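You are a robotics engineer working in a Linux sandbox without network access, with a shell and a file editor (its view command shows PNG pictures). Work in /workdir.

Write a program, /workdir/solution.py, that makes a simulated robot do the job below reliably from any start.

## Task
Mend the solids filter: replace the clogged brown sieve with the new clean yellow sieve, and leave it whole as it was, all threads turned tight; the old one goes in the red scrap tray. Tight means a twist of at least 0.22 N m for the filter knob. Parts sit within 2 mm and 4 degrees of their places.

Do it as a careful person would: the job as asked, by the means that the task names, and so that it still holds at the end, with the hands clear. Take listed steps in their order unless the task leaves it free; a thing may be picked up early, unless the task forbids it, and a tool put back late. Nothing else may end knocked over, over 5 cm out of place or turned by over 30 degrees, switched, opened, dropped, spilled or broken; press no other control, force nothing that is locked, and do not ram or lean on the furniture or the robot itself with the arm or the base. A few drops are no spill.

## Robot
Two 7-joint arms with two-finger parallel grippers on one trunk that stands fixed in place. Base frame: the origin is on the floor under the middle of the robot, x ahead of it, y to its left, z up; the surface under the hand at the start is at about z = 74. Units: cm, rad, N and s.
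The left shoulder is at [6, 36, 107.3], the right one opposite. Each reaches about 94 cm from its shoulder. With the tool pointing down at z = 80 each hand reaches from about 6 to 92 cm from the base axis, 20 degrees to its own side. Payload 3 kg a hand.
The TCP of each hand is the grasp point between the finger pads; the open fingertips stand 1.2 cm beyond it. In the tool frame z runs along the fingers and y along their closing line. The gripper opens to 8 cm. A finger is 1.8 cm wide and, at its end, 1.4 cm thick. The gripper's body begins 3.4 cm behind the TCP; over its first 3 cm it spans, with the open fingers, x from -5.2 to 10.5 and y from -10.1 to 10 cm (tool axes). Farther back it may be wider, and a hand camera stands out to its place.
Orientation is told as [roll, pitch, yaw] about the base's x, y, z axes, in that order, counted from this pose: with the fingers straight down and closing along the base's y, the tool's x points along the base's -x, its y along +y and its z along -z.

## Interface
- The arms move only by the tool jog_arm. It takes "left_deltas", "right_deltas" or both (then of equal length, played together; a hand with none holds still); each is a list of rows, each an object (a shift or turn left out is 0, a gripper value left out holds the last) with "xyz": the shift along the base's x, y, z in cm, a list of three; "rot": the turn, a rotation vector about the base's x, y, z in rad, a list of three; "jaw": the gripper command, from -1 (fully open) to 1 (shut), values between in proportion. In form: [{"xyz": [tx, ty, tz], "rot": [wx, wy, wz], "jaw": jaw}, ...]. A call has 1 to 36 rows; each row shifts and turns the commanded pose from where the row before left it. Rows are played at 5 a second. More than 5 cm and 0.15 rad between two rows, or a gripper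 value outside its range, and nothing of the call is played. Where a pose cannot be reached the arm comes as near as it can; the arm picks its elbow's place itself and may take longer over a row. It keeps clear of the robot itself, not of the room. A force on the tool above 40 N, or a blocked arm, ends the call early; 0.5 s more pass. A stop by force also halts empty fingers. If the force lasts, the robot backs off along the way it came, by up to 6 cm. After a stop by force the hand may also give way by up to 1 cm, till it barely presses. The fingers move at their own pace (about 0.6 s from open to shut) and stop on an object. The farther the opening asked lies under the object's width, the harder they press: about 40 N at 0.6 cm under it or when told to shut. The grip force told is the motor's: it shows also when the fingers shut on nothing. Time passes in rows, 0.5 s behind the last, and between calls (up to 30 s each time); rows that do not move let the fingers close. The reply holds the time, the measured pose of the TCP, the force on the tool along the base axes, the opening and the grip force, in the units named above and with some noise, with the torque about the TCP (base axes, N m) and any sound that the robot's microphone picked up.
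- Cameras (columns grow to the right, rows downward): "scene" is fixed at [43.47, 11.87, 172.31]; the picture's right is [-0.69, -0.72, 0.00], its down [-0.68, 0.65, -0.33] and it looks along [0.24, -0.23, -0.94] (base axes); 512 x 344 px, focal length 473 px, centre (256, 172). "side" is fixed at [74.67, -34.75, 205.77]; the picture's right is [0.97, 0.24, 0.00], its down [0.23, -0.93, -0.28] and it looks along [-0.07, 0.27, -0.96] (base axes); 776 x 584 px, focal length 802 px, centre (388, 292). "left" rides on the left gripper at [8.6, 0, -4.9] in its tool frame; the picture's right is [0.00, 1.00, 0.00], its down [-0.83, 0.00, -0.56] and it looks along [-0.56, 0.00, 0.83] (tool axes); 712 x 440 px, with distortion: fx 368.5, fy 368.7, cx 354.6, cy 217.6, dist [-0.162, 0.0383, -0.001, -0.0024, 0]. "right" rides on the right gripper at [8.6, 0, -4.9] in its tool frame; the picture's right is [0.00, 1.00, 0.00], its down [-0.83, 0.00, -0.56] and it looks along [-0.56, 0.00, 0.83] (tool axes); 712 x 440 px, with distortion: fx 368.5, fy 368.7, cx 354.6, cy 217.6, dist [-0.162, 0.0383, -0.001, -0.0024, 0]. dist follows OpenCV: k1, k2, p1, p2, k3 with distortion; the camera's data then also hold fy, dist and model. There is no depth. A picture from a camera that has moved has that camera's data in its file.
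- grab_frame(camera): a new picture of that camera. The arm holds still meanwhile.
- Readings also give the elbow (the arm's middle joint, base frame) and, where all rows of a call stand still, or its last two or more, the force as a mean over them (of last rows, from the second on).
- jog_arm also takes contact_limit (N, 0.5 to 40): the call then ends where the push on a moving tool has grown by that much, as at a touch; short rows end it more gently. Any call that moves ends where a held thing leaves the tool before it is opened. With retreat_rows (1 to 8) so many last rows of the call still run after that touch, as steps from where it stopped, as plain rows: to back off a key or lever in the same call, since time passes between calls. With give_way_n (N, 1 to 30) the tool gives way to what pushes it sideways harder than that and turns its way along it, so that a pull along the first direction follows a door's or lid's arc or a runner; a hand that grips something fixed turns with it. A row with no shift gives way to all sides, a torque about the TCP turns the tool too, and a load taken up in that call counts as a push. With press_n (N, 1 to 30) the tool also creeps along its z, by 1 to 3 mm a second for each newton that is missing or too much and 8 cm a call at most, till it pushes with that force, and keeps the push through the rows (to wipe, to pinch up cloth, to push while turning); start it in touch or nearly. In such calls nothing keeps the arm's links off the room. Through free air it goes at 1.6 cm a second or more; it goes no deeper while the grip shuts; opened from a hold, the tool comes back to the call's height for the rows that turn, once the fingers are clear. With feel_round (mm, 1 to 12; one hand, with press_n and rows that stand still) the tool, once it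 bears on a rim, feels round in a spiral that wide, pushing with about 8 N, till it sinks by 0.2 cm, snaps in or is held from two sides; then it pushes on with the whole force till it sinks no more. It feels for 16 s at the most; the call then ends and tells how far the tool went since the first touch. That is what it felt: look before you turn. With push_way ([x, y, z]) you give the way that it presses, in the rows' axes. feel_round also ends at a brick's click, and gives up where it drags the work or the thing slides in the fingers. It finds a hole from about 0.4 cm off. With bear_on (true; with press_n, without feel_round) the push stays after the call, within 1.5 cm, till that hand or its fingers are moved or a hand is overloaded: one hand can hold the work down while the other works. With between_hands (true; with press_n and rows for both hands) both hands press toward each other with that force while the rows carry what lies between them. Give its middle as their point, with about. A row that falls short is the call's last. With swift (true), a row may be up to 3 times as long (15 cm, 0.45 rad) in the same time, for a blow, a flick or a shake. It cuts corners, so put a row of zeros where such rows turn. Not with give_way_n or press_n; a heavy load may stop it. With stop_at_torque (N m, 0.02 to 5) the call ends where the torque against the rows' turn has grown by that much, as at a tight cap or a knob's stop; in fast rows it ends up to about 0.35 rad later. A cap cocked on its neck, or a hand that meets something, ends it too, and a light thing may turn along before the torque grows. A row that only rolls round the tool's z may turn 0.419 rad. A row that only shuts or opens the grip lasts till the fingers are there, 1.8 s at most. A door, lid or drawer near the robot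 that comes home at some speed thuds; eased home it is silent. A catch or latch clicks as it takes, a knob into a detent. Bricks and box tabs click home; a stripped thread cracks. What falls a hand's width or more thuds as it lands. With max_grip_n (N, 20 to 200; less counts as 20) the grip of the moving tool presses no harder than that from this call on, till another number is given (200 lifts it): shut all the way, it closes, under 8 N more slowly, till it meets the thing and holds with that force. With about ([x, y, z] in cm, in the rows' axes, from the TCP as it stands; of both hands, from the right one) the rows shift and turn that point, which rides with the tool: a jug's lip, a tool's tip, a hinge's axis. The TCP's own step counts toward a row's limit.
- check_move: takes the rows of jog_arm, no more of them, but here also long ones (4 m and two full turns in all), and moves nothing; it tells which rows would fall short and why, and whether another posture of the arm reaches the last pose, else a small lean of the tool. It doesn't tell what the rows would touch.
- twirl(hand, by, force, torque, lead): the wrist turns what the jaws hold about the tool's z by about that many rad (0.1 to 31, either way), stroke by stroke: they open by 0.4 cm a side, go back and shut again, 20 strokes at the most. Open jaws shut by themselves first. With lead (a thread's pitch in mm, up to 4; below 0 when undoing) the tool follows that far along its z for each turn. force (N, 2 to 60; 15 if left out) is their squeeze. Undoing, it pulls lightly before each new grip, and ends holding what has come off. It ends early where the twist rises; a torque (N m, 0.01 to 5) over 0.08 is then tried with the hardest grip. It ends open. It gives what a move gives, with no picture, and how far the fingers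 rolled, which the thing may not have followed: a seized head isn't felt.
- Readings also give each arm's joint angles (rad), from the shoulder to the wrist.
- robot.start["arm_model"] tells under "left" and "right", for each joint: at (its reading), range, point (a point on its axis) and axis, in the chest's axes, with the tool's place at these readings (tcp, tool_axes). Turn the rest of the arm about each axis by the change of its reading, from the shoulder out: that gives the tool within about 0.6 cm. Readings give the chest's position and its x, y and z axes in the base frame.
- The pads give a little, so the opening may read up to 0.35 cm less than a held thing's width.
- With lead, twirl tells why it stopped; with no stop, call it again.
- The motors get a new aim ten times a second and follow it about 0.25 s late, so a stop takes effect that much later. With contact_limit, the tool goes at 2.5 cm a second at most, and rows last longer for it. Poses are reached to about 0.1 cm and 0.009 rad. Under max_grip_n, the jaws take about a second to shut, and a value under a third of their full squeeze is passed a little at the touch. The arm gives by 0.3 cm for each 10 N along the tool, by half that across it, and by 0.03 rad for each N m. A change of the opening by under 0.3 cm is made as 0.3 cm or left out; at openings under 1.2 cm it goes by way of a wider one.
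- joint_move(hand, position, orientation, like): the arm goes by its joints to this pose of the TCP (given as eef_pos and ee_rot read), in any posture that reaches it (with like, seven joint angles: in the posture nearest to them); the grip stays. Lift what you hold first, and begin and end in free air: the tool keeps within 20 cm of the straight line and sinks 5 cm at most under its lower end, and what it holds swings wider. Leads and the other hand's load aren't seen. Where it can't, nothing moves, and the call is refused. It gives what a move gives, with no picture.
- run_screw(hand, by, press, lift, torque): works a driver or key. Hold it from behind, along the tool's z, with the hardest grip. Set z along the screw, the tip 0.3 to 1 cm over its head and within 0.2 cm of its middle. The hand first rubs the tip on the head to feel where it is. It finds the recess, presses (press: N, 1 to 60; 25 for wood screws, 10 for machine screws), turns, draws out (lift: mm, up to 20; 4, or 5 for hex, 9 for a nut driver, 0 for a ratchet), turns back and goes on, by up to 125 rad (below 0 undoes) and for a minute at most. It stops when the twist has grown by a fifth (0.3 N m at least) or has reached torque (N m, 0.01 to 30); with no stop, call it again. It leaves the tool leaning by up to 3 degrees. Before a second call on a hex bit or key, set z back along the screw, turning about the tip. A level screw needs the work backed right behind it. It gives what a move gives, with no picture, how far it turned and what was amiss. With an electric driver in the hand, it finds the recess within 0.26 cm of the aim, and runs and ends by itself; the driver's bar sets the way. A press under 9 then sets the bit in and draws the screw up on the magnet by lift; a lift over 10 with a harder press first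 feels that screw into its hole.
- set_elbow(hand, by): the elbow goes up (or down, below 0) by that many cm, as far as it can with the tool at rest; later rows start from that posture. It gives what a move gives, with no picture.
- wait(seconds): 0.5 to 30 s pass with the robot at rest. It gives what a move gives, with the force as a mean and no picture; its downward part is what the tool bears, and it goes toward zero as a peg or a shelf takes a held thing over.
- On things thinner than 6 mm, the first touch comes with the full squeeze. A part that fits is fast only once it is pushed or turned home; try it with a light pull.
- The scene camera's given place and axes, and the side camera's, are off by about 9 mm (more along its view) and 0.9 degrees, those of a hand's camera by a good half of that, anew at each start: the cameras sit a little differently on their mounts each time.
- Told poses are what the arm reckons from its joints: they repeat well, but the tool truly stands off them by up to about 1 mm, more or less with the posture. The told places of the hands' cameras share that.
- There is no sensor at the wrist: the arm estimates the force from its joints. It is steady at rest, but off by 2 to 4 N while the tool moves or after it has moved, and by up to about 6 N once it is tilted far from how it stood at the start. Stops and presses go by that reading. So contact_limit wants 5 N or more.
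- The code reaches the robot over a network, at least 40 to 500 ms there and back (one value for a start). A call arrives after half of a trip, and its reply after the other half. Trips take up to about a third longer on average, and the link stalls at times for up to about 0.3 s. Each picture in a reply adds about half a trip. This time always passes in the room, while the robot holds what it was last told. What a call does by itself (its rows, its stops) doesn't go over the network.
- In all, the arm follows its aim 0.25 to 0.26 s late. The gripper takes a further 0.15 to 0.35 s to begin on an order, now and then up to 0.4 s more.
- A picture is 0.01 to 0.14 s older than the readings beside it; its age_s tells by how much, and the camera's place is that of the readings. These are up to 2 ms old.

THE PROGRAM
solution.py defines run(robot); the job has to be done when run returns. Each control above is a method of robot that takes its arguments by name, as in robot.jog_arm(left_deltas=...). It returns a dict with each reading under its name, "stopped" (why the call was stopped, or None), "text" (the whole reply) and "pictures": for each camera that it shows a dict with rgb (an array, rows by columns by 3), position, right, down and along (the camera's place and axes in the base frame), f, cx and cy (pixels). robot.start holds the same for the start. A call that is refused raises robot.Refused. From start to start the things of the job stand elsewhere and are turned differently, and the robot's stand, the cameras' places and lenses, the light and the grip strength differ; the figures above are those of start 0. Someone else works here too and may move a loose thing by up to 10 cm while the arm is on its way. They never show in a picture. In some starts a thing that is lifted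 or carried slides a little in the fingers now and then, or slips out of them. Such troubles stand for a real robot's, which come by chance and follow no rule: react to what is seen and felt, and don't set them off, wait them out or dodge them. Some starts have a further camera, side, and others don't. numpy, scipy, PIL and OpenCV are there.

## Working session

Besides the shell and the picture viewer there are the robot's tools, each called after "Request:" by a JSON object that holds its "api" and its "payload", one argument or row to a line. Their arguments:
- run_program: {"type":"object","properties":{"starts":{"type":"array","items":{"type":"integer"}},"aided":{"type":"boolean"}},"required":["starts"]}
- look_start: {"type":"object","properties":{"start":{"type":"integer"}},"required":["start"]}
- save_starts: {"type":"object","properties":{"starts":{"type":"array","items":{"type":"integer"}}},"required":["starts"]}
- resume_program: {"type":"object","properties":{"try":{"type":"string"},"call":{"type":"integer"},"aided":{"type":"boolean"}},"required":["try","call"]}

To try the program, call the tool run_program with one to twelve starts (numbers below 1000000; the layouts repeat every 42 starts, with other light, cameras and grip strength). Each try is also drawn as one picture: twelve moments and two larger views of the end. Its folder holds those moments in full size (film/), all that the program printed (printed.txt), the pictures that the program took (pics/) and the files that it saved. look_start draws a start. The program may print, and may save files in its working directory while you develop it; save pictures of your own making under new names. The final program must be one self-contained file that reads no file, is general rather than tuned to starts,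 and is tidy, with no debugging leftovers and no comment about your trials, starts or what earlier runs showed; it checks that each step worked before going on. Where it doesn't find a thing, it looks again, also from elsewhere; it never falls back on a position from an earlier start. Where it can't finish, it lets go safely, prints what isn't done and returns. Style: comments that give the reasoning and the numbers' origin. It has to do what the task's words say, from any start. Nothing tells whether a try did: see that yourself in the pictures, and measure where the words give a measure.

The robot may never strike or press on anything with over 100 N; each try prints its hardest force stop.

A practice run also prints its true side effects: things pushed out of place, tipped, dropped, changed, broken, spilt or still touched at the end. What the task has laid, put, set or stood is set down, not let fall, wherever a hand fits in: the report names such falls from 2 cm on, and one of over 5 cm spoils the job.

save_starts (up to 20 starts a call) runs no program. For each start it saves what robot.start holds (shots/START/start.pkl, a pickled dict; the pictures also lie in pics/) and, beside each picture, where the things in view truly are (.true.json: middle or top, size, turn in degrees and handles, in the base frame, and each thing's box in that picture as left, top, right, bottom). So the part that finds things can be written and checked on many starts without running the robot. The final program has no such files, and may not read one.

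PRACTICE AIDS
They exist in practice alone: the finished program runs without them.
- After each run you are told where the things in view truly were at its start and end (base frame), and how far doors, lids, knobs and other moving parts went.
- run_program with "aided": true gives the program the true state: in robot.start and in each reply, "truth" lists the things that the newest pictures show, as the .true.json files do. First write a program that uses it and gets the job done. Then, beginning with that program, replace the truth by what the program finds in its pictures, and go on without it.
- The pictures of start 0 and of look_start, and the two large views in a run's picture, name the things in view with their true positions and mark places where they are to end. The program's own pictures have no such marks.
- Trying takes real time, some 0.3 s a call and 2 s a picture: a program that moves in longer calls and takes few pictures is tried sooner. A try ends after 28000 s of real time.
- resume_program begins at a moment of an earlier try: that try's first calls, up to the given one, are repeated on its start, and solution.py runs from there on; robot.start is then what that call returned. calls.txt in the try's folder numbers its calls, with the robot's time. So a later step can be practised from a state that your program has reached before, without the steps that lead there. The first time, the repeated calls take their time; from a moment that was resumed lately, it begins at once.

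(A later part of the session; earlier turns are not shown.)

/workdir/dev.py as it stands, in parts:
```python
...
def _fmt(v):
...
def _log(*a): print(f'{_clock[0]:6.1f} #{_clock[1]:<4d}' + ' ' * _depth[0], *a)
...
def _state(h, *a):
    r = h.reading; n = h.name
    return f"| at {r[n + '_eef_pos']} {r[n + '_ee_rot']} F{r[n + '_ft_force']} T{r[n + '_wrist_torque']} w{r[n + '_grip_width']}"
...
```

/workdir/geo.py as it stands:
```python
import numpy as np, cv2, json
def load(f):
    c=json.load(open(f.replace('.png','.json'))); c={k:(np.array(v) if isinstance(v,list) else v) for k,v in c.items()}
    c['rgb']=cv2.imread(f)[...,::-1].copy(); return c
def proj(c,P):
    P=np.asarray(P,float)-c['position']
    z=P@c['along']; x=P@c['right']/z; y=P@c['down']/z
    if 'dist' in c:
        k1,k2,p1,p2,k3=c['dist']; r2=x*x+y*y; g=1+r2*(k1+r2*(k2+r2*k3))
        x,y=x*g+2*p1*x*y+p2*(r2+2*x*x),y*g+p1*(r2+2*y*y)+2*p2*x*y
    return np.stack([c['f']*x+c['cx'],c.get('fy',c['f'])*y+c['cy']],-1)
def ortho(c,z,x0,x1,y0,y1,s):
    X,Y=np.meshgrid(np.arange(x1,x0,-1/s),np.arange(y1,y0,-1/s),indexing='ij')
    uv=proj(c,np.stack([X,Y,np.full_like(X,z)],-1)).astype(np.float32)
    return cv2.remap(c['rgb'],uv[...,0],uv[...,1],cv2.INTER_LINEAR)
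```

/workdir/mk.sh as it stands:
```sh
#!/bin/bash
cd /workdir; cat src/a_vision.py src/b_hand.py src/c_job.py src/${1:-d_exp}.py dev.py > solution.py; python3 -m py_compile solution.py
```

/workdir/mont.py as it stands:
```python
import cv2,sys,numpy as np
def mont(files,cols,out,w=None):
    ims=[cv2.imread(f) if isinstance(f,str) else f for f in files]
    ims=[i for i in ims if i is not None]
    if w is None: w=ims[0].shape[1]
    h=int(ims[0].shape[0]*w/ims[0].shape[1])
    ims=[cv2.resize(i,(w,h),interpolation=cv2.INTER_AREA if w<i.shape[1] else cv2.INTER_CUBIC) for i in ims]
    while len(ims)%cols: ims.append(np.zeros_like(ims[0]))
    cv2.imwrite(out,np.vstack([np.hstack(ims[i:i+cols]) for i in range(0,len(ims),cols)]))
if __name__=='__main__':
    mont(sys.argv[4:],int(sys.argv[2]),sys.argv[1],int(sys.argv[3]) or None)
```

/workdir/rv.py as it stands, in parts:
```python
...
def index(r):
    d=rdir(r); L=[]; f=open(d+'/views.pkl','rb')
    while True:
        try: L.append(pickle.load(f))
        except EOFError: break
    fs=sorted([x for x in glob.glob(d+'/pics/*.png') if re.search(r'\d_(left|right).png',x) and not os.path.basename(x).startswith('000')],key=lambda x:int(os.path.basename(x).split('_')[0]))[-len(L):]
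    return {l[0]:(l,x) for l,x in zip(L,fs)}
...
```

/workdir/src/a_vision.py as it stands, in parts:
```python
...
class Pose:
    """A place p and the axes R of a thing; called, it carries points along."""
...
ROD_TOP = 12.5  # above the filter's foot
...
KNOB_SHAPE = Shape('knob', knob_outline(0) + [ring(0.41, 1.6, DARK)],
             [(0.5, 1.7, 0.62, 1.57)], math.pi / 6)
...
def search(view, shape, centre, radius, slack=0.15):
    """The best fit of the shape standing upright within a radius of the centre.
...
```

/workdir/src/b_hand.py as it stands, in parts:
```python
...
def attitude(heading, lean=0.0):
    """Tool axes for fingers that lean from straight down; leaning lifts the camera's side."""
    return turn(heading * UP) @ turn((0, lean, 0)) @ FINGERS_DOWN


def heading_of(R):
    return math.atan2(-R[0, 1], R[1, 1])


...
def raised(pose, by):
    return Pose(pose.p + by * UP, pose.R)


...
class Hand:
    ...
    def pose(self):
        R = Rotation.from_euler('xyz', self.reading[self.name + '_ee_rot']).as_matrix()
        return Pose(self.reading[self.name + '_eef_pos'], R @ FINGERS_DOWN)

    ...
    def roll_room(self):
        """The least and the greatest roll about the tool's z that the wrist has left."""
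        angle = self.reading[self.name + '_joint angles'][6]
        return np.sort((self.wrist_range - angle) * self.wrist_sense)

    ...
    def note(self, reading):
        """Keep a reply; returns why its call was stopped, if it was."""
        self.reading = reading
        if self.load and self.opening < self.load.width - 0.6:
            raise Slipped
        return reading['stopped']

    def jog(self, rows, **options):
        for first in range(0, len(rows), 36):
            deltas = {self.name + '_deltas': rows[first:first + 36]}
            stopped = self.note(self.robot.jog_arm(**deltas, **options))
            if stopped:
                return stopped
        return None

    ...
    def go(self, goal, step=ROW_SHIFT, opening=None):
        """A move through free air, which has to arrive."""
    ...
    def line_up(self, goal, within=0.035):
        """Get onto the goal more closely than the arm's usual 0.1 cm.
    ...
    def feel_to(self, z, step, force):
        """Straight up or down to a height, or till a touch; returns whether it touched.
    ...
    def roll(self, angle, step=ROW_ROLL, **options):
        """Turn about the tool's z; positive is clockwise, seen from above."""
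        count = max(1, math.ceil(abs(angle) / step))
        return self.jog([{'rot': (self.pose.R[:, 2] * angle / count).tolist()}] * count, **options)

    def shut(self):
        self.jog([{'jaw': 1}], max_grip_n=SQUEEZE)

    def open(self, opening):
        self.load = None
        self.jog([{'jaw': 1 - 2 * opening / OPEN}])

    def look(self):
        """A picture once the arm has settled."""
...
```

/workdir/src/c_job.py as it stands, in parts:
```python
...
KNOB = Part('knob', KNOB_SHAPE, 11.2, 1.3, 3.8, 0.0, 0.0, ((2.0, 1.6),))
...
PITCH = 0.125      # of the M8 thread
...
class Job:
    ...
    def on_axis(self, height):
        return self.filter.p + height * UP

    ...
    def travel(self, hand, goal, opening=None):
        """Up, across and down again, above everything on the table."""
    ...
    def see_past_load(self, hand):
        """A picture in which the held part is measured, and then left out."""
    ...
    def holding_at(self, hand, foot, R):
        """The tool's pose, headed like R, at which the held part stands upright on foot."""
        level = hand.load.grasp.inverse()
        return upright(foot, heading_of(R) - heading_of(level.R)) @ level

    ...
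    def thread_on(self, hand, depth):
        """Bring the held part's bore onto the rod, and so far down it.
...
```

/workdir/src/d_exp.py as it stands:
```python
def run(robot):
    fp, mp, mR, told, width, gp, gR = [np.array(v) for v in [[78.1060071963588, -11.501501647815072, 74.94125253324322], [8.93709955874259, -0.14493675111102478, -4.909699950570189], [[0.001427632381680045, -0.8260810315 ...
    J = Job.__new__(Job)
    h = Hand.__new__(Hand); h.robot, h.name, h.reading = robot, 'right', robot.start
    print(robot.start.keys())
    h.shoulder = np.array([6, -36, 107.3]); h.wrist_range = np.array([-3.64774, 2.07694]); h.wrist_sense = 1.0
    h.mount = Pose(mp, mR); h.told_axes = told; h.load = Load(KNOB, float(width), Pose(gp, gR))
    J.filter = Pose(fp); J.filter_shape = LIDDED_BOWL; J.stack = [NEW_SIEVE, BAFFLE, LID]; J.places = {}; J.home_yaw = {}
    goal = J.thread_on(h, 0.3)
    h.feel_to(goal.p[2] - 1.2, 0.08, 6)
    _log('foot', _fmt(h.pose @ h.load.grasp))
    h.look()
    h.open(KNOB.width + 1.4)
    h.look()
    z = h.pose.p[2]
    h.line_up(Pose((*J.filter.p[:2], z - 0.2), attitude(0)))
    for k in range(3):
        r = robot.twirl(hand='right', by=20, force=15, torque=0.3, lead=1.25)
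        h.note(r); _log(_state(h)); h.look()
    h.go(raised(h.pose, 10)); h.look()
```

```bash
cd /workdir && cut -c1-230 runs/014_start3/printed.txt | grep -v "TRUE [cbs]" | head -90
```

```text
dict_keys(['stopped', 'text', 'clock', 'left_eef_pos', 'left_ee_rot', 'left_ft_force', 'left_wrist_torque', 'left_grip_width', 'left_grasp_force', 'left_joint angles', 'left_elbow', 'right_eef_pos', 'right_ee_rot', 'right_ft_force
   0.0 #0    > thread_on right 0.30
   0.0 #0     > sight_filter right
 443.4 #4          TRUE filter knob [78.0, -11.5, 96.9] 167.0 0
 443.4 #4          TRUE red scrap tray [75.6, -35.0, 76.5] -90.0 0
 443.4 #4          TRUE waiting room door [-0.1, 58.2, 104.2] None None
 443.4 #4      see_past_load right -> view4 grasp [ 0.19  -0.002  1.176] part <[ 77.94 -11.49  96.15] y0.037 t0.014> up [ 0.014 -0.004] s0.95
 443.4 #4      search view4 bowl with its lid [ 78.11 -11.5   74.94] 0.80 0.02 -> <[ 78.1  -11.51  74.94] y0.000 t0.000> s0.90 
 445.9 #7         TRUE filter knob [78.2, -11.5, 89.2] 168.0 1
 445.9 #7     see_past_load right -> view7 grasp [0.19  0.    1.174] part <[ 78.12 -11.48  88.48] y0.050 t0.002> up [ 0.002 -0.001] s0.98
 453.1 #14    line_up <[ 78.28 -11.51  88.92] y-0.477 t0.012> -> None | at [78.27, -11.51, 88.9] [-0.007, -0.012, 0.0] F[-1.1, 1.6, -1.3] T[-0.19, -0.17, -0.19] w3.84
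 455.2 #15    feel_to 88.32 0.10 6 -> True | at [78.26, -11.52, 88.54] [-0.007, -0.012, 0.0] F[-0.2, 0.6, -0.4] T[-0.05, -0.15, -0.13] w3.84
 456.3 #16    > sight_filter right
 458.5 #20         TRUE filter knob [78.0, -11.6, 96.9] 167.0 0
 458.5 #20     see_past_load right -> view20 grasp [ 0.196 -0.004  1.173] part <[ 77.93 -11.59  96.13] y0.037 t0.020> up [ 0.02  -0.005] s0.98
 458.5 #20     search view20 bowl with its lid [ 78.1  -11.51  74.94] 0.80 0.02 -> <[ 78.12 -11.5   74.94] y0.000 t0.000> s0.86 
 461.2 #23        TRUE filter knob [78.2, -11.4, 89.2] 167.0 1
 461.2 #23    see_past_load right -> view23 grasp [0.197 0.01  1.166] part <[ 78.11 -11.44  88.45] y0.046 t0.009> up [-0.004 -0.007] s0.97
 463.4 #25    line_up <[ 78.3  -11.5   88.91] y-1.142 t0.017> -> None | at [78.28, -11.47, 88.98] [-0.007, -0.012, 0.0] F[0.5, 2.7, -0.2] T[-0.15, 0.18, -0.18] w3.84
 465.7 #26    feel_to 88.31 0.10 6 -> True | at [78.27, -11.47, 88.59] [-0.007, -0.01, 0.0] F[0.2, 1.2, -0.4] T[-0.07, 0.12, -0.1] w3.84
 466.7 #27    > sight_filter right
 469.0 #31         TRUE filter knob [78.0, -11.5, 96.9] 167.0 0
 469.0 #31     see_past_load right -> view31 grasp [ 0.197 -0.003  1.173] part <[ 77.94 -11.52  96.14] y0.038 t0.016> up [ 0.016 -0.004] s0.98
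 469.0 #31     search view31 bowl with its lid [ 78.12 -11.5   74.94] 0.80 0.02 -> <[ 78.11 -11.51  74.94] y0.000 t0.000> s0.86 
 471.5 #34        TRUE filter knob [78.2, -11.5, 89.2] 167.0 1
 471.5 #34    see_past_load right -> view34 grasp [0.195 0.011 1.169] part <[ 78.12 -11.48  88.45] y0.046 t0.005> up [-0.    -0.005] s1.00
 476.6 #39    line_up <[ 78.29 -11.51  88.91] y-1.019 t0.018> -> None | at [78.29, -11.5, 88.85] [-0.011, -0.019, 0.0] F[-0.6, 0.9, -1.5] T[-0.13, -0.27, -0.24] w3.84
 478.8 #40    feel_to 88.31 0.10 6 -> True | at [78.27, -11.52, 88.61] [-0.011, -0.019, 0.0] F[-0.6, 2.0, -0.5] T[-0.22, -0.2, -0.1] w3.84
 479.8 #41    > sight_filter right
 482.1 #45         TRUE filter knob [78.0, -11.5, 96.9] 167.0 0
 482.1 #45     see_past_load right -> view45 grasp [ 0.192 -0.003  1.176] part <[ 77.94 -11.52  96.17] y0.038 t0.020> up [ 0.019 -0.004] s0.98
 482.1 #45     search view45 bowl with its lid [ 78.11 -11.51  74.94] 0.80 0.02 -> <[ 78.09 -11.51  74.94] y0.000 t0.000> s0.85 
 484.6 #48        TRUE filter knob [78.2, -11.5, 89.2] 167.0 1
 484.6 #48    see_past_load right -> view48 grasp [0.191 0.016 1.168] part <[ 78.1  -11.49  88.46] y0.049 t0.004> up [ 0.001 -0.004] s0.95
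 491.8 #55    line_up <[ 78.27 -11.51  88.91] y-1.301 t0.018> -> None | at [78.29, -11.45, 88.92] [-0.012, -0.017, 0.004] F[0.2, 1.1, -2.2] T[-0.14, -0.06, -0.12] w3.84
 494.1 #56    feel_to 88.31 0.10 6 -> True | at [78.27, -11.49, 88.59] [-0.012, -0.015, 0.004] F[-0.5, 0.3, -1.0] T[0.05, -0.06, -0.06] w3.84
 495.1 #57    > sight_filter right
 497.4 #61         TRUE filter knob [77.9, -11.5, 96.9] 163.0 0
 497.4 #61     see_past_load right -> view61 grasp [ 0.215 -0.     1.173] part <[ 77.82 -11.52  96.18] y-0.042 t0.023> up [ 0.023 -0.003] s0.95
 497.4 #61     search view61 bowl with its lid [ 78.09 -11.51  74.94] 0.80 0.02 -> <[ 78.12 -11.52  74.94] y0.000 t0.000> s0.85 
 499.9 #64        TRUE filter knob [78.3, -11.5, 89.2] 163.0 1
 499.9 #64    see_past_load right -> view64 grasp [0.225 0.006 1.167] part <[ 78.18 -11.52  88.47] y-0.024 t0.006> up [-0.004 -0.005] s0.95
 505.0 #69    line_up <[ 78.32 -11.52  88.91] y-0.419 t0.022> -> None | at [78.31, -11.54, 88.93] [-0.005, -0.026, 0.002] F[-1.0, 2.6, -0.8] T[-0.41, -0.23, -0.29] w3.77
 507.8 #70    feel_to 88.31 0.10 6 -> True | at [78.31, -11.56, 88.14] [0.0, -0.023, 0.002] F[1.1, 1.3, -2.7] T[-0.27, -0.01, 0.0] w3.65
 509.6 #71   feel_to 87.41 0.08 6 -> True | at [78.31, -11.56, 88.14] [0.0, -0.023, 0.002] F[1.3, 1.8, -2.0] T[-0.27, -0.01, -0.01] w3.65
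 509.6 #71   foot <[ 78.11 -11.55  86.97] y-0.027 t0.005>
 510.7 #73      TRUE filter knob [78.1, -11.6, 87.7] 157.0 0
 519.4 #82   line_up <[ 78.12 -11.52  87.94] y0.000 t0.000> -> None | at [78.13, -11.53, 87.93] [0.0, 0.005, 0.002] F[-1.2, 1.4, 1.1] T[-0.28, -0.29, 0.03] w5.16
 585.4 #83   !! twirl ['fingers rolled: 17.453', 'strokes: 7']
 585.4 #83   | at [78.12, -11.53, 87.61] [-0.007, 0.0, -1.76] F[-0.1, 1.5, -0.1] T[-0.17, -0.02, -0.17] w5.71
 586.5 #85      TRUE filter knob [78.1, -11.5, 87.4] -123.0 0
 652.2 #86   !! twirl ['fingers rolled: 15.708', 'strokes: 6']
 652.2 #86   | at [78.0, -11.54, 87.38] [0.002, 0.004, -1.768] F[-1.4, -0.1, -2.5] T[0.0, -0.23, -0.18] w5.66
 653.3 #88      TRUE filter knob [78.1, -11.5, 87.1] 56.0 0
 697.7 #89   !! twirl ['fingers rolled: 4.538', 'strokes: 4', 'stopped: the twist at the wrist rose to the torque asked for']
 697.7 #89   | at [78.07, -11.6, 87.24] [0.002, -0.011, 1.295] F[-1.9, 1.8, -3.7] T[-0.29, -0.37, -0.16] w5.57
 698.8 #91      TRUE filter knob [78.1, -11.5, 87.0] 141.0 0
real s 398 sim s 701.4
```

View /workdir/runs/014_start3/film.png

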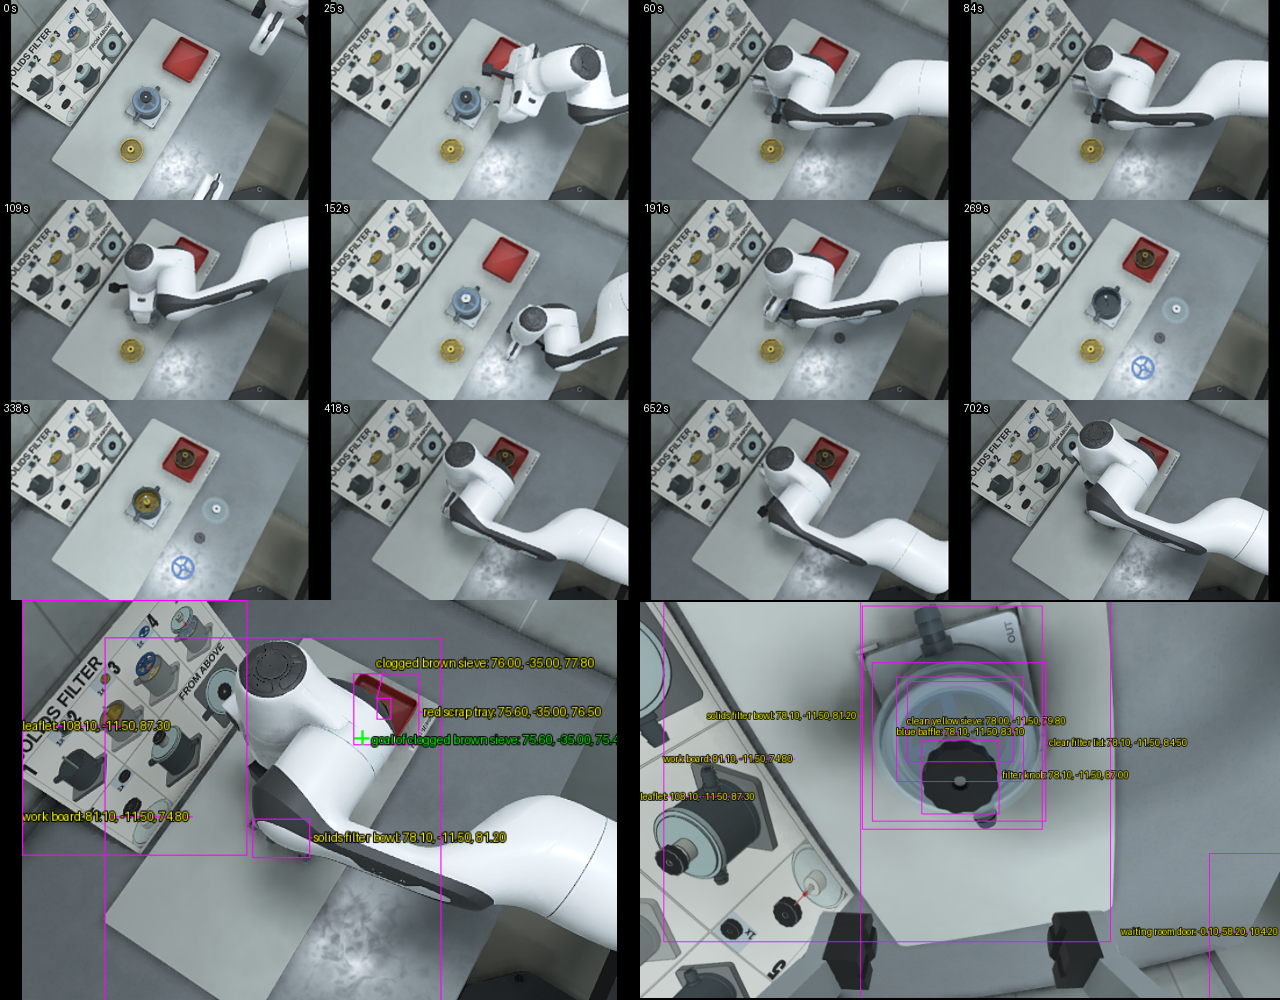

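```bash
cd /workdir && python3 - <<'E'
t=open('/workdir/src/d_exp.py').read()
head=t[:t.index("    goal = J.thread_on(h, 0.3)")].replace("    print(robot.start.keys())\n","")
open('/workdir/src/d_head.txt','w').write(head)
open('/workdir/src/d_exp.py','w').write(head+'''    R = attitude(0)
    J.travel(h, J.holding_at(h, J.on_axis(ROD_TOP + 1.0), R))
    for off in [(0,0),(0.1,0),(0,0.1),(-0.15,0),(0,-0.2),(0.2,0.2),(0,0)]:
        J.see_past_load(h)
        goal = J.holding_at(h, J.on_axis(ROD_TOP) + (*off, 0), R)
        h.line_up(raised(goal, 0.3))
        h.feel_to(goal.p[2] - 0.7, 0.1, 6)
        _log('foot', off, _fmt(h.pose @ h.load.grasp))
        if h.pose.p[2] > goal.p[2] - 0.35:
            h.jog([{}] * 5, press_n=8, feel_round=3)
            _log('foot', _fmt(h.pose @ h.load.grasp), _state(h))
        last = off
        if off == (0, 0) and 'done' in locals(): break
        done = 1
        h.feel_to(goal.p[2] + 1.0, 0.2, 12)
    h.open(KNOB.width + 1.4)
    z = J.board + 12.0 + 1.0
    h.roll(h.roll_room[0] + 0.25)
    for k in range(10):
        h.line_up(Pose((*J.filter.p[:2], z), attitude(heading_of(h.pose.R))), 0.06)
        h.shut()
        n = math.ceil((h.roll_room[1] - 0.25) / 0.3); a = (h.roll_room[1] - 0.25) / n
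        j0 = h.roll_room[1]
        stop = h.jog([{'rot': (h.pose.R[:, 2] * a).tolist(), 'xyz': [0, 0, -a * PITCH / 6.283]}] * n, stop_at_torque=0.2)
        rolled = j0 - h.roll_room[1]; z -= rolled * PITCH / 6.283
        _log('rolled', rolled, _state(h))
        h.open(KNOB.width + 1.4)
        h.look()
        if stop: break
        h.roll(h.roll_room[0] + 0.25)
    for tq in (0.25, 0.3, 0.4, 0.5, 0.7, 1.0, 1.5, 2.0):
        r = robot.twirl(hand='right', by=6, force=15, torque=tq, lead=1.25)
        h.note(r); _log('tq', tq, _state(h)); h.look()
    h.go(raised(h.pose, 10)); h.look()
''')
E
./mk.sh
```

```text
(no output)
```

Request:
{"api": "resume_program", "payload": {
  "try": "013_start3",
  "call": 331,
  "aided": true
}}

```text
start 3: the program ran to its end; ended at 900 s after 104 calls; force stops 0; side effects: none; picture: runs/015_start3/film.png
truly, at the start (base frame, cm): clean yellow sieve middle [74.3, 4.9, 77.4], turned -147.0 degrees; blue baffle middle [78.1, -11.5, 83.1], turned -90.0 degrees; clear filter lid middle [78.1, -11.5, 84.5], turned -90.0 degrees; filter knob middle [78.1, -11.5, 87.0], turned -90.0 degrees; clogged brown sieve middle [78.1, -11.5, 79.8], turned -90.0 degrees; filter scrap top [75.6, -35.0, 75.4], turned -90.0 degrees; red scrap tray middle [75.6, -35.0, 76.5], turned -90.0 degrees
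truly, at the end (base frame, cm): clean yellow sieve middle [77.9, -11.5, 80.0], turned -141.0 degrees; blue baffle middle [78.0, -11.5, 83.3], turned -74.0 degrees; clear filter lid middle [78.1, -11.4, 84.8], turned -96.0 degrees; filter knob middle [78.2, -11.5, 87.2], turned 146.0 degrees; clogged brown sieve middle [76.0, -35.0, 77.8], turned -111.0 degrees; filter scrap top [75.6, -35.0, 75.4], turned -90.0 degrees; solids filter bowl middle [77.9, -11.5, 81.5], turned -75.0 degrees; work board middle [81.1, -11.5, 74.8], turned -90.0 degrees; red scrap tray middle [75.6, -35.0, 76.5], turned -90.0 degrees; leaflet middle [108.1, -11.5, 87.3], turned -90.0 degrees; waiting room door middle [-0.1, 58.2, 104.2], turned to 0.0 degrees (shut 0.0, open 100.0)
truly, parts that move: waiting room door turns from 0 (shut) to 100 (open) degrees: 0 at the start, 0 to 0 on the way, 0 at the end
     TRUE clean yellow sieve [78.5, -11.6, 79.8] -130.0 0
 736.9 #89      TRUE blue baffle [78.6, -11.5, 83.1] -63.0 0
 736.9 #89      TRUE clear filter lid [78.6, -11.5, 84.5] -85.0 0
 736.9 #89      TRUE filter knob [78.5, -11.6, 87.2] -169.0 0
 736.9 #89      TRUE solids filter bowl [78.5, -11.6, 81.2] -63.0 0
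 767.5 #90   !! twirl ['fingers rolled: 6.004', 'strokes: 4']
 767.5 #90   tq 0.7 | at [78.66, -11.51, 87.47] [-0.009, -0.026, 0.857] F[-0.1, 2.3, -1.7] T[-0.24, 0.02, -0.13] w5.66
 768.7 #92      TRUE clean yellow sieve [78.6, -11.6, 79.8] -131.0 0
 768.7 #92      TRUE blue baffle [78.6, -11.5, 83.1] -64.0 0
 768.7 #92      TRUE clear filter lid [78.6, -11.5, 84.5] -86.0 0
 768.7 #92      TRUE filter knob [78.6, -11.5, 87.1] -153.0 0
 768.7 #92      TRUE solids filter bowl [78.6, -11.5, 81.2] -65.0 0
 799.0 #93   !! twirl ['fingers rolled: 6.004', 'strokes: 4']
 799.0 #93   tq 1.0 | at [78.62, -11.59, 87.31] [-0.021, -0.03, 1.134] F[-1.5, 1.7, -1.5] T[-0.37, -0.29, -0.07] w5.66
 800.1 #95      TRUE clean yellow sieve [78.6, -11.6, 79.8] -132.0 0
 800.1 #95      TRUE blue baffle [78.6, -11.5, 83.1] -65.0 0
 800.1 #95      TRUE clear filter lid [78.6, -11.6, 84.5] -87.0 0
 800.1 #95      TRUE filter knob [78.7, -11.5, 87.0] -138.0 0
 800.1 #95      TRUE solids filter bowl [78.7, -11.5, 81.2] -65.0 0
 855.9 #96   !! twirl ['fingers rolled: 3.927', 'strokes: 5', 'stopped: it turns too hard, or the strokes slip, at about 0.77 N m']
 855.9 #96   tq 1.5 | at [78.46, -11.47, 88.07] [-0.002, 0.04, 2.871] F[1.5, 1.6, -1.2] T[-0.3, 0.07, -0.23] w5.59
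 857.0 #98      TRUE clean yellow sieve [77.6, -11.3, 79.8] -138.0 0
 857.0 #98      TRUE blue baffle [77.6, -11.3, 83.1] -70.0 0
 857.0 #98      TRUE clear filter lid [77.6, -11.3, 84.5] -93.0 0
 857.0 #98      TRUE filter knob [77.6, -11.3, 87.0] 151.0 0
 857.0 #98      TRUE solids filter bowl [77.6, -11.3, 81.2] -71.0 0
 896.0 #99   !! twirl ['fingers rolled: 2.775', 'strokes: 4', 'stopped: it turns too hard, or the strokes slip, at about 0.84 N m']
 896.0 #99   tq 2.0 | at [78.83, -12.12, 89.36] [-0.023, 0.033, 2.222] F[-1.2, 2.6, -1.5] T[-0.25, -0.23, -0.06] w5.71
 897.1 #101     TRUE clean yellow sieve [77.9, -11.5, 80.0] -141.0 3
 897.1 #101     TRUE blue baffle [78.0, -11.5, 83.3] -74.0 3
 897.1 #101     TRUE clear filter lid [78.1, -11.4, 84.8] -96.0 3
 897.1 #101     TRUE filter knob [78.2, -11.5, 87.2] 146.0 3
 897.1 #101     TRUE solids filter bowl [77.9, -11.5, 81.5] -75.0 3
real s 917 sim s 899.8
```

```bash
cd /workdir && cut -c1-330 runs/015_start3/printed.txt | grep -v "TRUE [cbsrw]" | grep -v -e line_up -e ' shut ' -e ' roll '| head -120
```

```text
 443.4 #3        TRUE filter knob [78.1, -11.5, 89.2] 167.0 1
 443.4 #3    see_past_load right -> view3 grasp [ 0.187 -0.     1.176] part <[ 78.05 -11.52  88.49] y0.041 t0.007> up [-0.005 -0.005] s0.98
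 453.0 #11   feel_to 87.92 0.10 6 -> True | at [78.3, -11.52, 88.5] [-0.003, -0.007, 0.003] F[-0.8, 1.8, -2.2] T[-0.18, -0.18, 0.06] w3.84
 453.0 #11   foot (0, 0) <[ 78.12 -11.52  87.32] y0.048 t0.004>
 462.2 #12   !! jog_arm ['the right tool went since the first touch: [-0.17, -0.04, -0.03]', 'stopped in row 5 (right hand): it sank and bears again, or is held from two sides; the commanded pose is now the measured one']
 462.2 #12   foot <[ 77.92 -11.57  86.92] y0.060 t0.004> | at [78.09, -11.57, 88.1] [0.0, -0.014, 0.014] F[-3.2, 1.4, -1.0] T[-0.2, -0.23, -0.09] w3.67
 464.4 #13   feel_to 89.62 0.20 12 -> False | at [78.25, -11.75, 89.66] [0.005, -0.01, 0.012] F[-0.5, 1.6, -10.5] T[-0.16, -0.02, -0.15] w3.65
 465.5 #15       TRUE filter knob [78.3, -11.7, 89.2] 158.0 1
 465.5 #15   see_past_load right -> view15 grasp [0.075 0.007 1.126] part <[ 78.18 -11.73  88.49] y-0.099 t0.025> up [ 0.017 -0.018] s0.91
 469.8 #18   feel_to 87.87 0.10 6 -> True | at [78.29, -11.51, 88.54] [-0.007, -0.033, 0.003] F[0.5, 2.7, -7.6] T[-0.36, 0.18, -0.36] w3.65
 469.8 #18   foot (0.1, 0) <[ 78.25 -11.51  87.41] y-0.108 t0.007>
 487.0 #19   !! jog_arm ['the right tool went since the first touch: [-0.14, 0.13, -0.06]']
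 487.0 #19   foot <[ 78.09 -11.44  87.27] y-0.120 t0.005> | at [78.13, -11.43, 88.4] [-0.016, -0.031, -0.009] F[-4.3, 4.0, -1.2] T[-0.5, -0.42, -0.11] w3.65
 488.8 #20   feel_to 89.57 0.20 12 -> False | at [78.17, -11.5, 89.23] [-0.017, -0.026, -0.009] F[0.0, 0.1, -11.0] T[-0.32, -0.05, -0.07] w3.65
 489.9 #22       TRUE filter knob [78.2, -11.5, 88.9] 158.0 2
 489.9 #22   see_past_load right -> view22 grasp [0.122 0.025 1.11 ] part <[ 78.08 -11.48  88.11] y-0.115 t0.011> up [-0.004 -0.011] s0.99
 495.9 #27   feel_to 87.85 0.10 6 -> True | at [78.22, -11.42, 88.64] [-0.033, -0.019, 0.0] F[0.1, 1.5, -9.4] T[-0.18, 0.03, -0.12] w3.65
 495.9 #27   foot (0, 0.1) <[ 78.12 -11.43  87.53] y-0.106 t0.006>
 513.2 #28   !! jog_arm ['the right tool went since the first touch: [0.18, 0.14, -0.25]']
 513.2 #28   foot <[ 78.32 -11.25  87.25] y-0.127 t0.009> | at [78.41, -11.25, 88.36] [-0.024, -0.03, -0.021] F[-2.9, 4.0, -1.1] T[-0.23, -0.12, -0.1] w3.65
 515.0 #29   feel_to 89.55 0.20 12 -> False | at [78.48, -11.44, 89.34] [-0.024, -0.03, -0.012] F[2.9, 1.5, -11.3] T[-0.52, 0.2, -0.21] w3.65
 516.1 #31       TRUE filter knob [78.5, -11.4, 89.0] 157.0 2
 516.1 #31   see_past_load right -> view31 grasp [0.071 0.019 1.087] part <[ 78.43 -11.4   88.21] y-0.127 t0.017> up [-0.001  0.017] s0.86
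 523.1 #37   feel_to 87.83 0.10 6 -> True | at [78.05, -11.5, 88.67] [-0.009, -0.028, 0.005] F[-0.3, 0.6, -8.5] T[-0.26, -0.03, 0.01] w3.65
 523.1 #37   foot (-0.15, 0) <[ 78.01 -11.49  87.58] y-0.110 t0.002>
 540.4 #38   !! jog_arm ['the right tool went since the first touch: [-0.07, 0.1, -0.23]']
 540.4 #38   foot <[ 77.99 -11.48  87.29] y-0.030 t0.004> | at [78.03, -11.48, 88.38] [-0.011, -0.028, 0.085] F[-4.1, 4.6, -1.0] T[-0.3, -0.18, -0.21] w3.65
 542.2 #39   feel_to 89.53 0.20 12 -> False | at [78.12, -11.66, 89.26] [-0.01, -0.028, 0.068] F[-1.4, 1.1, -11.7] T[-0.15, -0.3, -0.29] w3.65
 543.3 #41       TRUE filter knob [78.1, -11.6, 88.9] 162.0 4
 543.3 #41   see_past_load right -> view41 grasp [0.122 0.011 1.09 ] part <[ 78.04 -11.66  88.18] y-0.034 t0.062> up [0.062 0.007] s0.91
 552.8 #49   feel_to 87.84 0.10 6 -> True | at [78.13, -11.71, 88.57] [0.0, -0.096, -0.005] F[-1.6, 0.9, -9.2] T[-0.18, -0.34, -0.17] w3.65
 552.8 #49   foot (0, -0.2) <[ 78.11 -11.7   87.47] y-0.106 t0.009>
 570.0 #50   !! jog_arm ['the right tool went since the first touch: [-0.04, -0.25, -0.26]']
 570.0 #50   foot <[ 78.13 -11.93  87.18] y-0.113 t0.029> | at [78.14, -11.96, 88.28] [0.018, -0.105, -0.013] F[2.6, 7.2, -3.5] T[-0.36, 0.08, -0.2] w3.65
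 572.0 #51   feel_to 89.54 0.20 12 -> False | at [78.14, -12.17, 89.29] [0.011, -0.101, -0.002] F[0.2, 0.3, -10.8] T[-0.15, -0.12, -0.14] w3.65
 573.1 #53       TRUE filter knob [78.2, -12.2, 88.9] 158.0 2
 573.1 #53   see_past_load right -> view53 grasp [ 0.191 -0.001  1.075] part <[ 78.06 -12.16  88.21] y-0.123 t0.027> up [-0.022 -0.015] s1.00
 579.1 #57   feel_to 87.83 0.10 6 -> True | at [78.47, -11.32, 88.14] [-0.005, -0.073, 0.005] F[0.5, 1.0, -9.9] T[-0.19, 0.08, -0.15] w3.65
 579.1 #57   foot (0.2, 0.2) <[ 78.36 -11.33  87.05] y-0.118 t0.006>
 581.2 #58   feel_to 89.53 0.20 12 -> False | at [78.4, -11.31, 89.47] [-0.005, -0.075, 0.005] F[1.0, 1.8, -11.3] T[-0.05, 0.11, -0.26] w3.65
 582.4 #60       TRUE filter knob [78.4, -11.3, 89.1] 158.0 1
 582.4 #60   see_past_load right -> view60 grasp [0.202 0.004 1.069] part <[ 78.31 -11.3   88.41] y-0.118 t0.006> up [ 0.006 -0.002] s0.96
 592.5 #68   feel_to 87.82 0.10 6 -> True | at [78.26, -11.52, 88.18] [-0.009, -0.08, 0.005] F[0.7, 2.6, -7.5] T[-0.26, -0.14, -0.19] w3.65
 592.5 #68   foot (0, 0) <[ 78.14 -11.53  87.1 ] y-0.118 t0.002>
 609.8 #69   !! jog_arm ['the right tool went since the first touch: [0.12, -0.01, -0.04]']
 609.8 #69   foot <[ 78.29 -11.57  87.03] y-0.104 t0.005> | at [78.41, -11.56, 88.11] [-0.012, -0.079, 0.019] F[-0.7, -2.0, -3.1] T[-0.14, -0.05, -0.09] w3.65
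 618.0 #74   !! jog_arm ['stopped in row 4 (right hand): the torque grew by the amount asked; the commanded pose is now the measured one']
 618.0 #74   rolled 0.6669999999999998 | at [78.16, -11.43, 88.02] [0.0, -0.001, 2.604] F[-0.7, 1.5, -0.5] T[-0.28, -0.06, -0.07] w3.65
 620.4 #77      TRUE filter knob [78.4, -11.6, 87.7] 126.0 0
 640.9 #78   !! twirl ['fingers rolled: 6.004', 'strokes: 3']
 640.9 #78   tq 0.25 | at [78.4, -11.59, 87.9] [0.004, -0.005, -0.26] F[1.4, 2.7, -1.4] T[-0.2, 0.18, -0.07] w5.57
 642.0 #80      TRUE filter knob [78.4, -11.6, 87.6] 143.0 0
 672.9 #81   !! twirl ['fingers rolled: 6.004', 'strokes: 4']
 672.9 #81   tq 0.3 | at [78.45, -11.6, 87.77] [0.005, -0.009, 0.018] F[-0.1, 2.8, -1.3] T[-0.45, -0.04, 0.07] w5.57
 674.0 #83      TRUE filter knob [78.4, -11.6, 87.5] 159.0 0
 704.4 #84   !! twirl ['fingers rolled: 6.004', 'strokes: 4']
 704.4 #84   tq 0.4 | at [78.42, -11.62, 87.59] [0.002, -0.01, 0.298] F[-0.4, 2.5, -1.3] T[-0.17, -0.17, -0.28] w5.57
 705.5 #86      TRUE filter knob [78.4, -11.6, 87.3] 175.0 0
 735.8 #87   !! twirl ['fingers rolled: 6.004', 'strokes: 4']
 735.8 #87   tq 0.5 | at [78.53, -11.61, 87.48] [0.0, -0.021, 0.583] F[-0.7, 1.9, -2.1] T[-0.2, -0.08, -0.08] w5.71
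 736.9 #89      TRUE filter knob [78.5, -11.6, 87.2] -169.0 0
 767.5 #90   !! twirl ['fingers rolled: 6.004', 'strokes: 4']
 767.5 #90   tq 0.7 | at [78.66, -11.51, 87.47] [-0.009, -0.026, 0.857] F[-0.1, 2.3, -1.7] T[-0.24, 0.02, -0.13] w5.66
 768.7 #92      TRUE filter knob [78.6, -11.5, 87.1] -153.0 0
 799.0 #93   !! twirl ['fingers rolled: 6.004', 'strokes: 4']
 799.0 #93   tq 1.0 | at [78.62, -11.59, 87.31] [-0.021, -0.03, 1.134] F[-1.5, 1.7, -1.5] T[-0.37, -0.29, -0.07] w5.66
 800.1 #95      TRUE filter knob [78.7, -11.5, 87.0] -138.0 0
 855.9 #96   !! twirl ['fingers rolled: 3.927', 'strokes: 5', 'stopped: it turns too hard, or the strokes slip, at about 0.77 N m']
 855.9 #96   tq 1.5 | at [78.46, -11.47, 88.07] [-0.002, 0.04, 2.871] F[1.5, 1.6, -1.2] T[-0.3, 0.07, -0.23] w5.59
 857.0 #98      TRUE filter knob [77.6, -11.3, 87.0] 151.0 0
 896.0 #99   !! twirl ['fingers rolled: 2.775', 'strokes: 4', 'stopped: it turns too hard, or the strokes slip, at about 0.84 N m']
 896.0 #99   tq 2.0 | at [78.83, -12.12, 89.36] [-0.023, 0.033, 2.222] F[-1.2, 2.6, -1.5] T[-0.25, -0.23, -0.06] w5.71
 897.1 #101     TRUE filter knob [78.2, -11.5, 87.2] 146.0 3
real s 917 sim s 899.8
```

```bash
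cd /workdir && grep -e "TRUE solids" -e foot -e rolled -e " tq " runs/015_start3/printed.txt | cut -c1-150; python3 rv.py 15:3 15 22 41 60 77
```

```text
 443.4 #3        TRUE solids filter bowl [78.1, -11.5, 81.2] -89.0 0
 453.0 #11   foot (0, 0) <[ 78.12 -11.52  87.32] y0.048 t0.004>
 462.2 #12   foot <[ 77.92 -11.57  86.92] y0.060 t0.004> | at [78.09, -11.57, 88.1] [0.0, -0.014, 0.014] F[-3.2, 1.4, -1.0] T[-0.2, -0.23, -0.09] w3.6
 465.5 #15       TRUE solids filter bowl [78.2, -11.7, 82.8] -90.0 1
 469.8 #18   foot (0.1, 0) <[ 78.25 -11.51  87.41] y-0.108 t0.007>
 487.0 #19   foot <[ 78.09 -11.44  87.27] y-0.120 t0.005> | at [78.13, -11.43, 88.4] [-0.016, -0.031, -0.009] F[-4.3, 4.0, -1.2] T[-0.5, -0.42, -0.11]
 489.9 #22       TRUE solids filter bowl [78.4, -11.4, 82.4] -89.0 2
 495.9 #27   foot (0, 0.1) <[ 78.12 -11.43  87.53] y-0.106 t0.006>
 513.2 #28   foot <[ 78.32 -11.25  87.25] y-0.127 t0.009> | at [78.41, -11.25, 88.36] [-0.024, -0.03, -0.021] F[-2.9, 4.0, -1.1] T[-0.23, -0.12, -0.1]
 516.1 #31       TRUE solids filter bowl [78.5, -11.7, 82.5] -87.0 2
 523.1 #37   foot (-0.15, 0) <[ 78.01 -11.49  87.58] y-0.110 t0.002>
 540.4 #38   foot <[ 77.99 -11.48  87.29] y-0.030 t0.004> | at [78.03, -11.48, 88.38] [-0.011, -0.028, 0.085] F[-4.1, 4.6, -1.0] T[-0.3, -0.18, -0.21]
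 543.3 #41       TRUE solids filter bowl [77.7, -11.8, 82.5] -74.0 4
 552.8 #49   foot (0, -0.2) <[ 78.11 -11.7   87.47] y-0.106 t0.009>
 570.0 #50   foot <[ 78.13 -11.93  87.18] y-0.113 t0.029> | at [78.14, -11.96, 88.28] [0.018, -0.105, -0.013] F[2.6, 7.2, -3.5] T[-0.36, 0.08, -0.2] w
 573.1 #53       TRUE solids filter bowl [78.4, -12.1, 82.5] -69.0 2
 579.1 #57   foot (0.2, 0.2) <[ 78.36 -11.33  87.05] y-0.118 t0.006>
 582.4 #60       TRUE solids filter bowl [78.5, -11.3, 82.7] -68.0 1
 592.5 #68   foot (0, 0) <[ 78.14 -11.53  87.1 ] y-0.118 t0.002>
 609.8 #69   foot <[ 78.29 -11.57  87.03] y-0.104 t0.005> | at [78.41, -11.56, 88.11] [-0.012, -0.079, 0.019] F[-0.7, -2.0, -3.1] T[-0.14, -0.05, -0.0
 618.0 #74   rolled 0.6669999999999998 | at [78.16, -11.43, 88.02] [0.0, -0.001, 2.604] F[-0.7, 1.5, -0.5] T[-0.28, -0.06, -0.07] w3.65
 620.4 #77      TRUE solids filter bowl [78.4, -11.6, 81.2] -62.0 0
 640.9 #78   !! twirl ['fingers rolled: 6.004', 'strokes: 3']
 640.9 #78   tq 0.25 | at [78.4, -11.59, 87.9] [0.004, -0.005, -0.26] F[1.4, 2.7, -1.4] T[-0.2, 0.18, -0.07] w5.57
 642.0 #80      TRUE solids filter bowl [78.4, -11.6, 81.2] -63.0 0
 672.9 #81   !! twirl ['fingers rolled: 6.004', 'strokes: 4']
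 672.9 #81   tq 0.3 | at [78.45, -11.6, 87.77] [0.005, -0.009, 0.018] F[-0.1, 2.8, -1.3] T[-0.45, -0.04, 0.07] w5.57
 704.4 #84   !! twirl ['fingers rolled: 6.004', 'strokes: 4']
 704.4 #84   tq 0.4 | at [78.42, -11.62, 87.59] [0.002, -0.01, 0.298] F[-0.4, 2.5, -1.3] T[-0.17, -0.17, -0.28] w5.57
 735.8 #87   !! twirl ['fingers rolled: 6.004', 'strokes: 4']
 735.8 #87   tq 0.5 | at [78.53, -11.61, 87.48] [0.0, -0.021, 0.583] F[-0.7, 1.9, -2.1] T[-0.2, -0.08, -0.08] w5.71
 736.9 #89      TRUE solids filter bowl [78.5, -11.6, 81.2] -63.0 0
 767.5 #90   !! twirl ['fingers rolled: 6.004', 'strokes: 4']
 767.5 #90   tq 0.7 | at [78.66, -11.51, 87.47] [-0.009, -0.026, 0.857] F[-0.1, 2.3, -1.7] T[-0.24, 0.02, -0.13] w5.66
 768.7 #92      TRUE solids filter bowl [78.6, -11.5, 81.2] -65.0 0
 799.0 #93   !! twirl ['fingers rolled: 6.004', 'strokes: 4']
 799.0 #93   tq 1.0 | at [78.62, -11.59, 87.31] [-0.021, -0.03, 1.134] F[-1.5, 1.7, -1.5] T[-0.37, -0.29, -0.07] w5.66
 800.1 #95      TRUE solids filter bowl [78.7, -11.5, 81.2] -65.0 0
 855.9 #96   !! twirl ['fingers rolled: 3.927', 'strokes: 5', 'stopped: it turns too hard, or the strokes slip, at about 0.77 N m']
 855.9 #96   tq 1.5 | at [78.46, -11.47, 88.07] [-0.002, 0.04, 2.871] F[1.5, 1.6, -1.2] T[-0.3, 0.07, -0.23] w5.59
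 857.0 #98      TRUE solids filter bowl [77.6, -11.3, 81.2] -71.0 0
 896.0 #99   !! twirl ['fingers rolled: 2.775', 'strokes: 4', 'stopped: it turns too hard, or the strokes slip, at about 0.84 N m']
 896.0 #99   tq 2.0 | at [78.83, -12.12, 89.36] [-0.023, 0.033, 2.222] F[-1.2, 2.6, -1.5] T[-0.25, -0.23, -0.06] w5.71
 897.1 #101     TRUE solids filter bowl [77.9, -11.5, 81.5] -75.0 3
```

View /workdir/v/a.png

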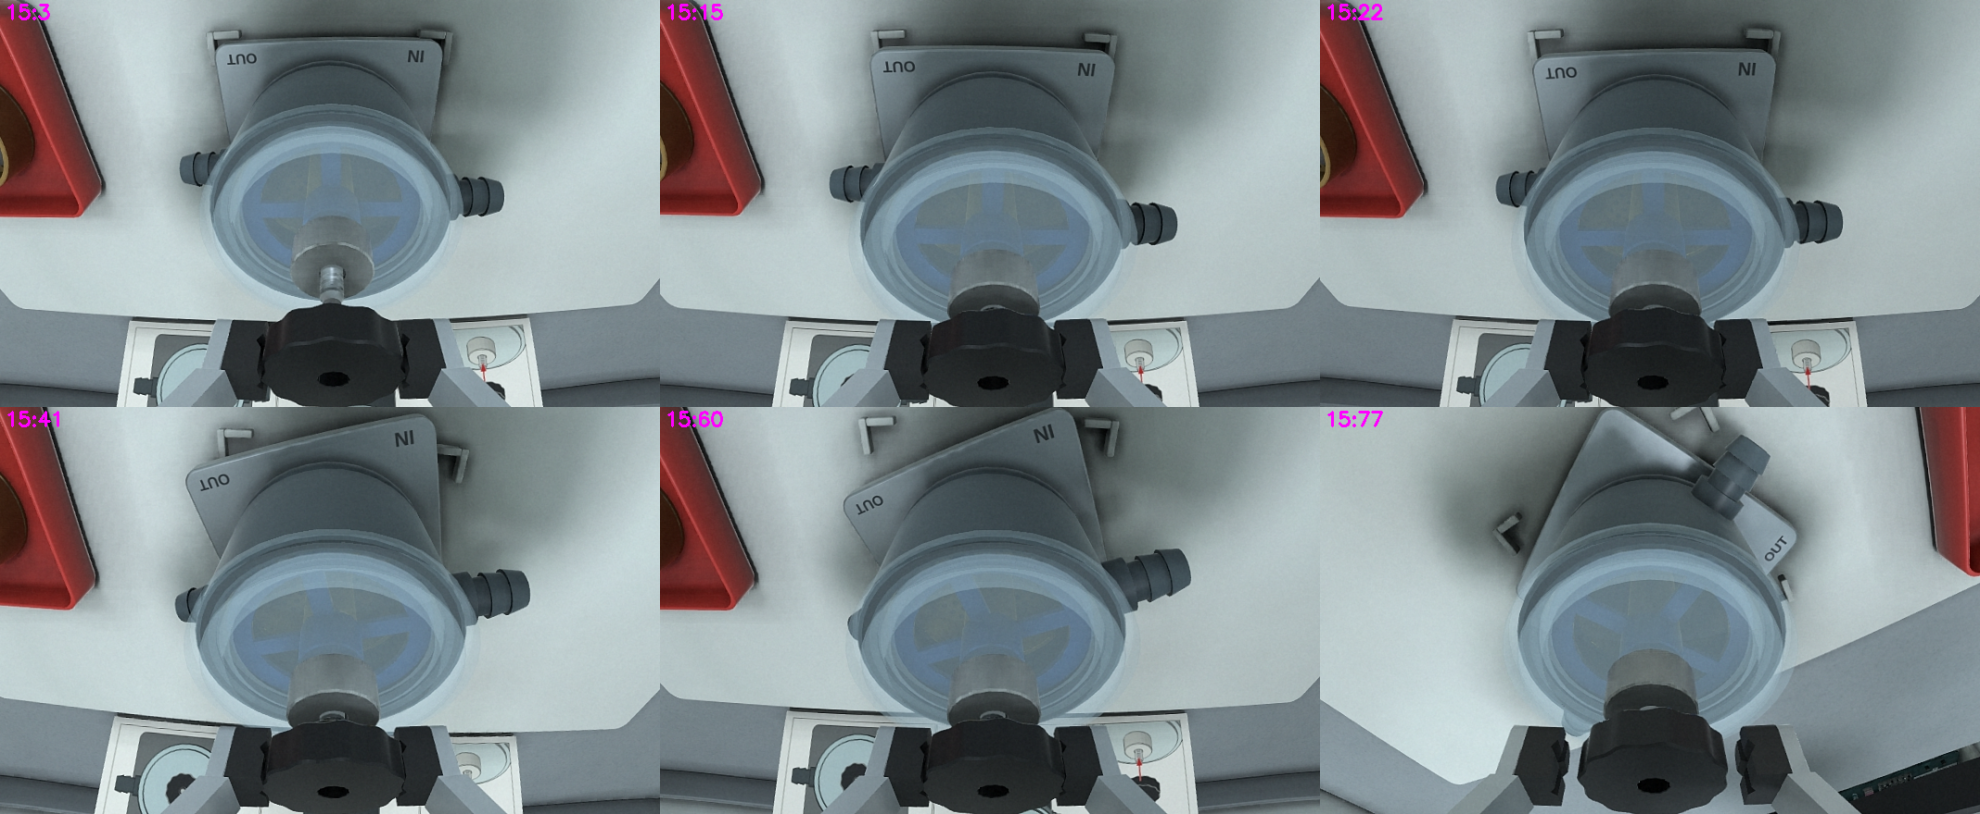

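```bash
cd /workdir && python3 - <<'E'
head=open('/workdir/src/d_head.txt').read()
open('/workdir/src/d_exp.py','w').write(head+'''    R = attitude(0)
    J.travel(h, J.holding_at(h, J.on_axis(ROD_TOP + 1.0), R))
    def spin(a, n, **k):
        about = (h.pose @ h.load.grasp).p - h.pose.p
        return h.jog([{'rot': [0, 0, -a / n]}] * n, about=about.tolist(), **k)
    offs = [(0,0),(0.1,0),(0,0.15),(-0.2,0),(0,-0.3),(0,0)]
    for i, off in enumerate(offs):
        J.see_past_load(h)
        goal = J.holding_at(h, J.on_axis(ROD_TOP) + (*off, 0), R)
        h.line_up(raised(goal, 0.3))
        h.feel_to(goal.p[2] - 0.7, 0.1, 6)
        _log('foot touch', off, _fmt(h.pose @ h.load.grasp))
        h.jog([{}] * 6, press_n=5)
        _log('foot press', _fmt(h.pose @ h.load.grasp), _state(h))
        spin(0.7, 6, press_n=5)
        _log('foot turn', _fmt(h.pose @ h.load.grasp), _state(h))
        h.look()
        if i == len(offs) - 1: break
        spin(-1.4, 10)
        _log('foot back', _fmt(h.pose @ h.load.grasp), _state(h))
        h.feel_to(h.pose.p[2] + 0.5, 0.1, 6)
        h.note(robot.wait(seconds=1)); _log('foot pull', _fmt(h.pose @ h.load.grasp), _state(h))
        h.look()
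        if h.reading['right_ft_force'][2] < -6 or (h.pose @ h.load.grasp).p[2] < 87.25:
            h.feel_to(87.0 + 1.1, 0.1, 6); break
        h.go(J.holding_at(h, J.on_axis(ROD_TOP + 1.0), R))
    h.open(KNOB.width + 1.4)
    z = J.board + 12.0 + 1.0
    h.line_up(Pose((*J.filter.p[:2], z), attitude(0)))
    for k in range(4):
        r = robot.twirl(hand='right', by=31, force=15, torque=0.15, lead=1.25)
        h.note(r); _log('tq', 0.15, _state(h)); h.look()
        if r['stopped']: break
    for tq in (0.2, 0.25, 0.3, 0.35, 0.4, 0.4, 0.5, 0.6):
        r = robot.twirl(hand='right', by=3, force=15, torque=tq, lead=1.25)
        h.note(r); _log('tq', tq, _state(h)); v = h.look()
        f = search(v, KNOB_SHAPE, J.on_axis(11.2), 0.5, 0.3)
    h.go(raised(h.pose, 10)); h.look()
''')
E
./mk.sh
```

```text
(no output)
```

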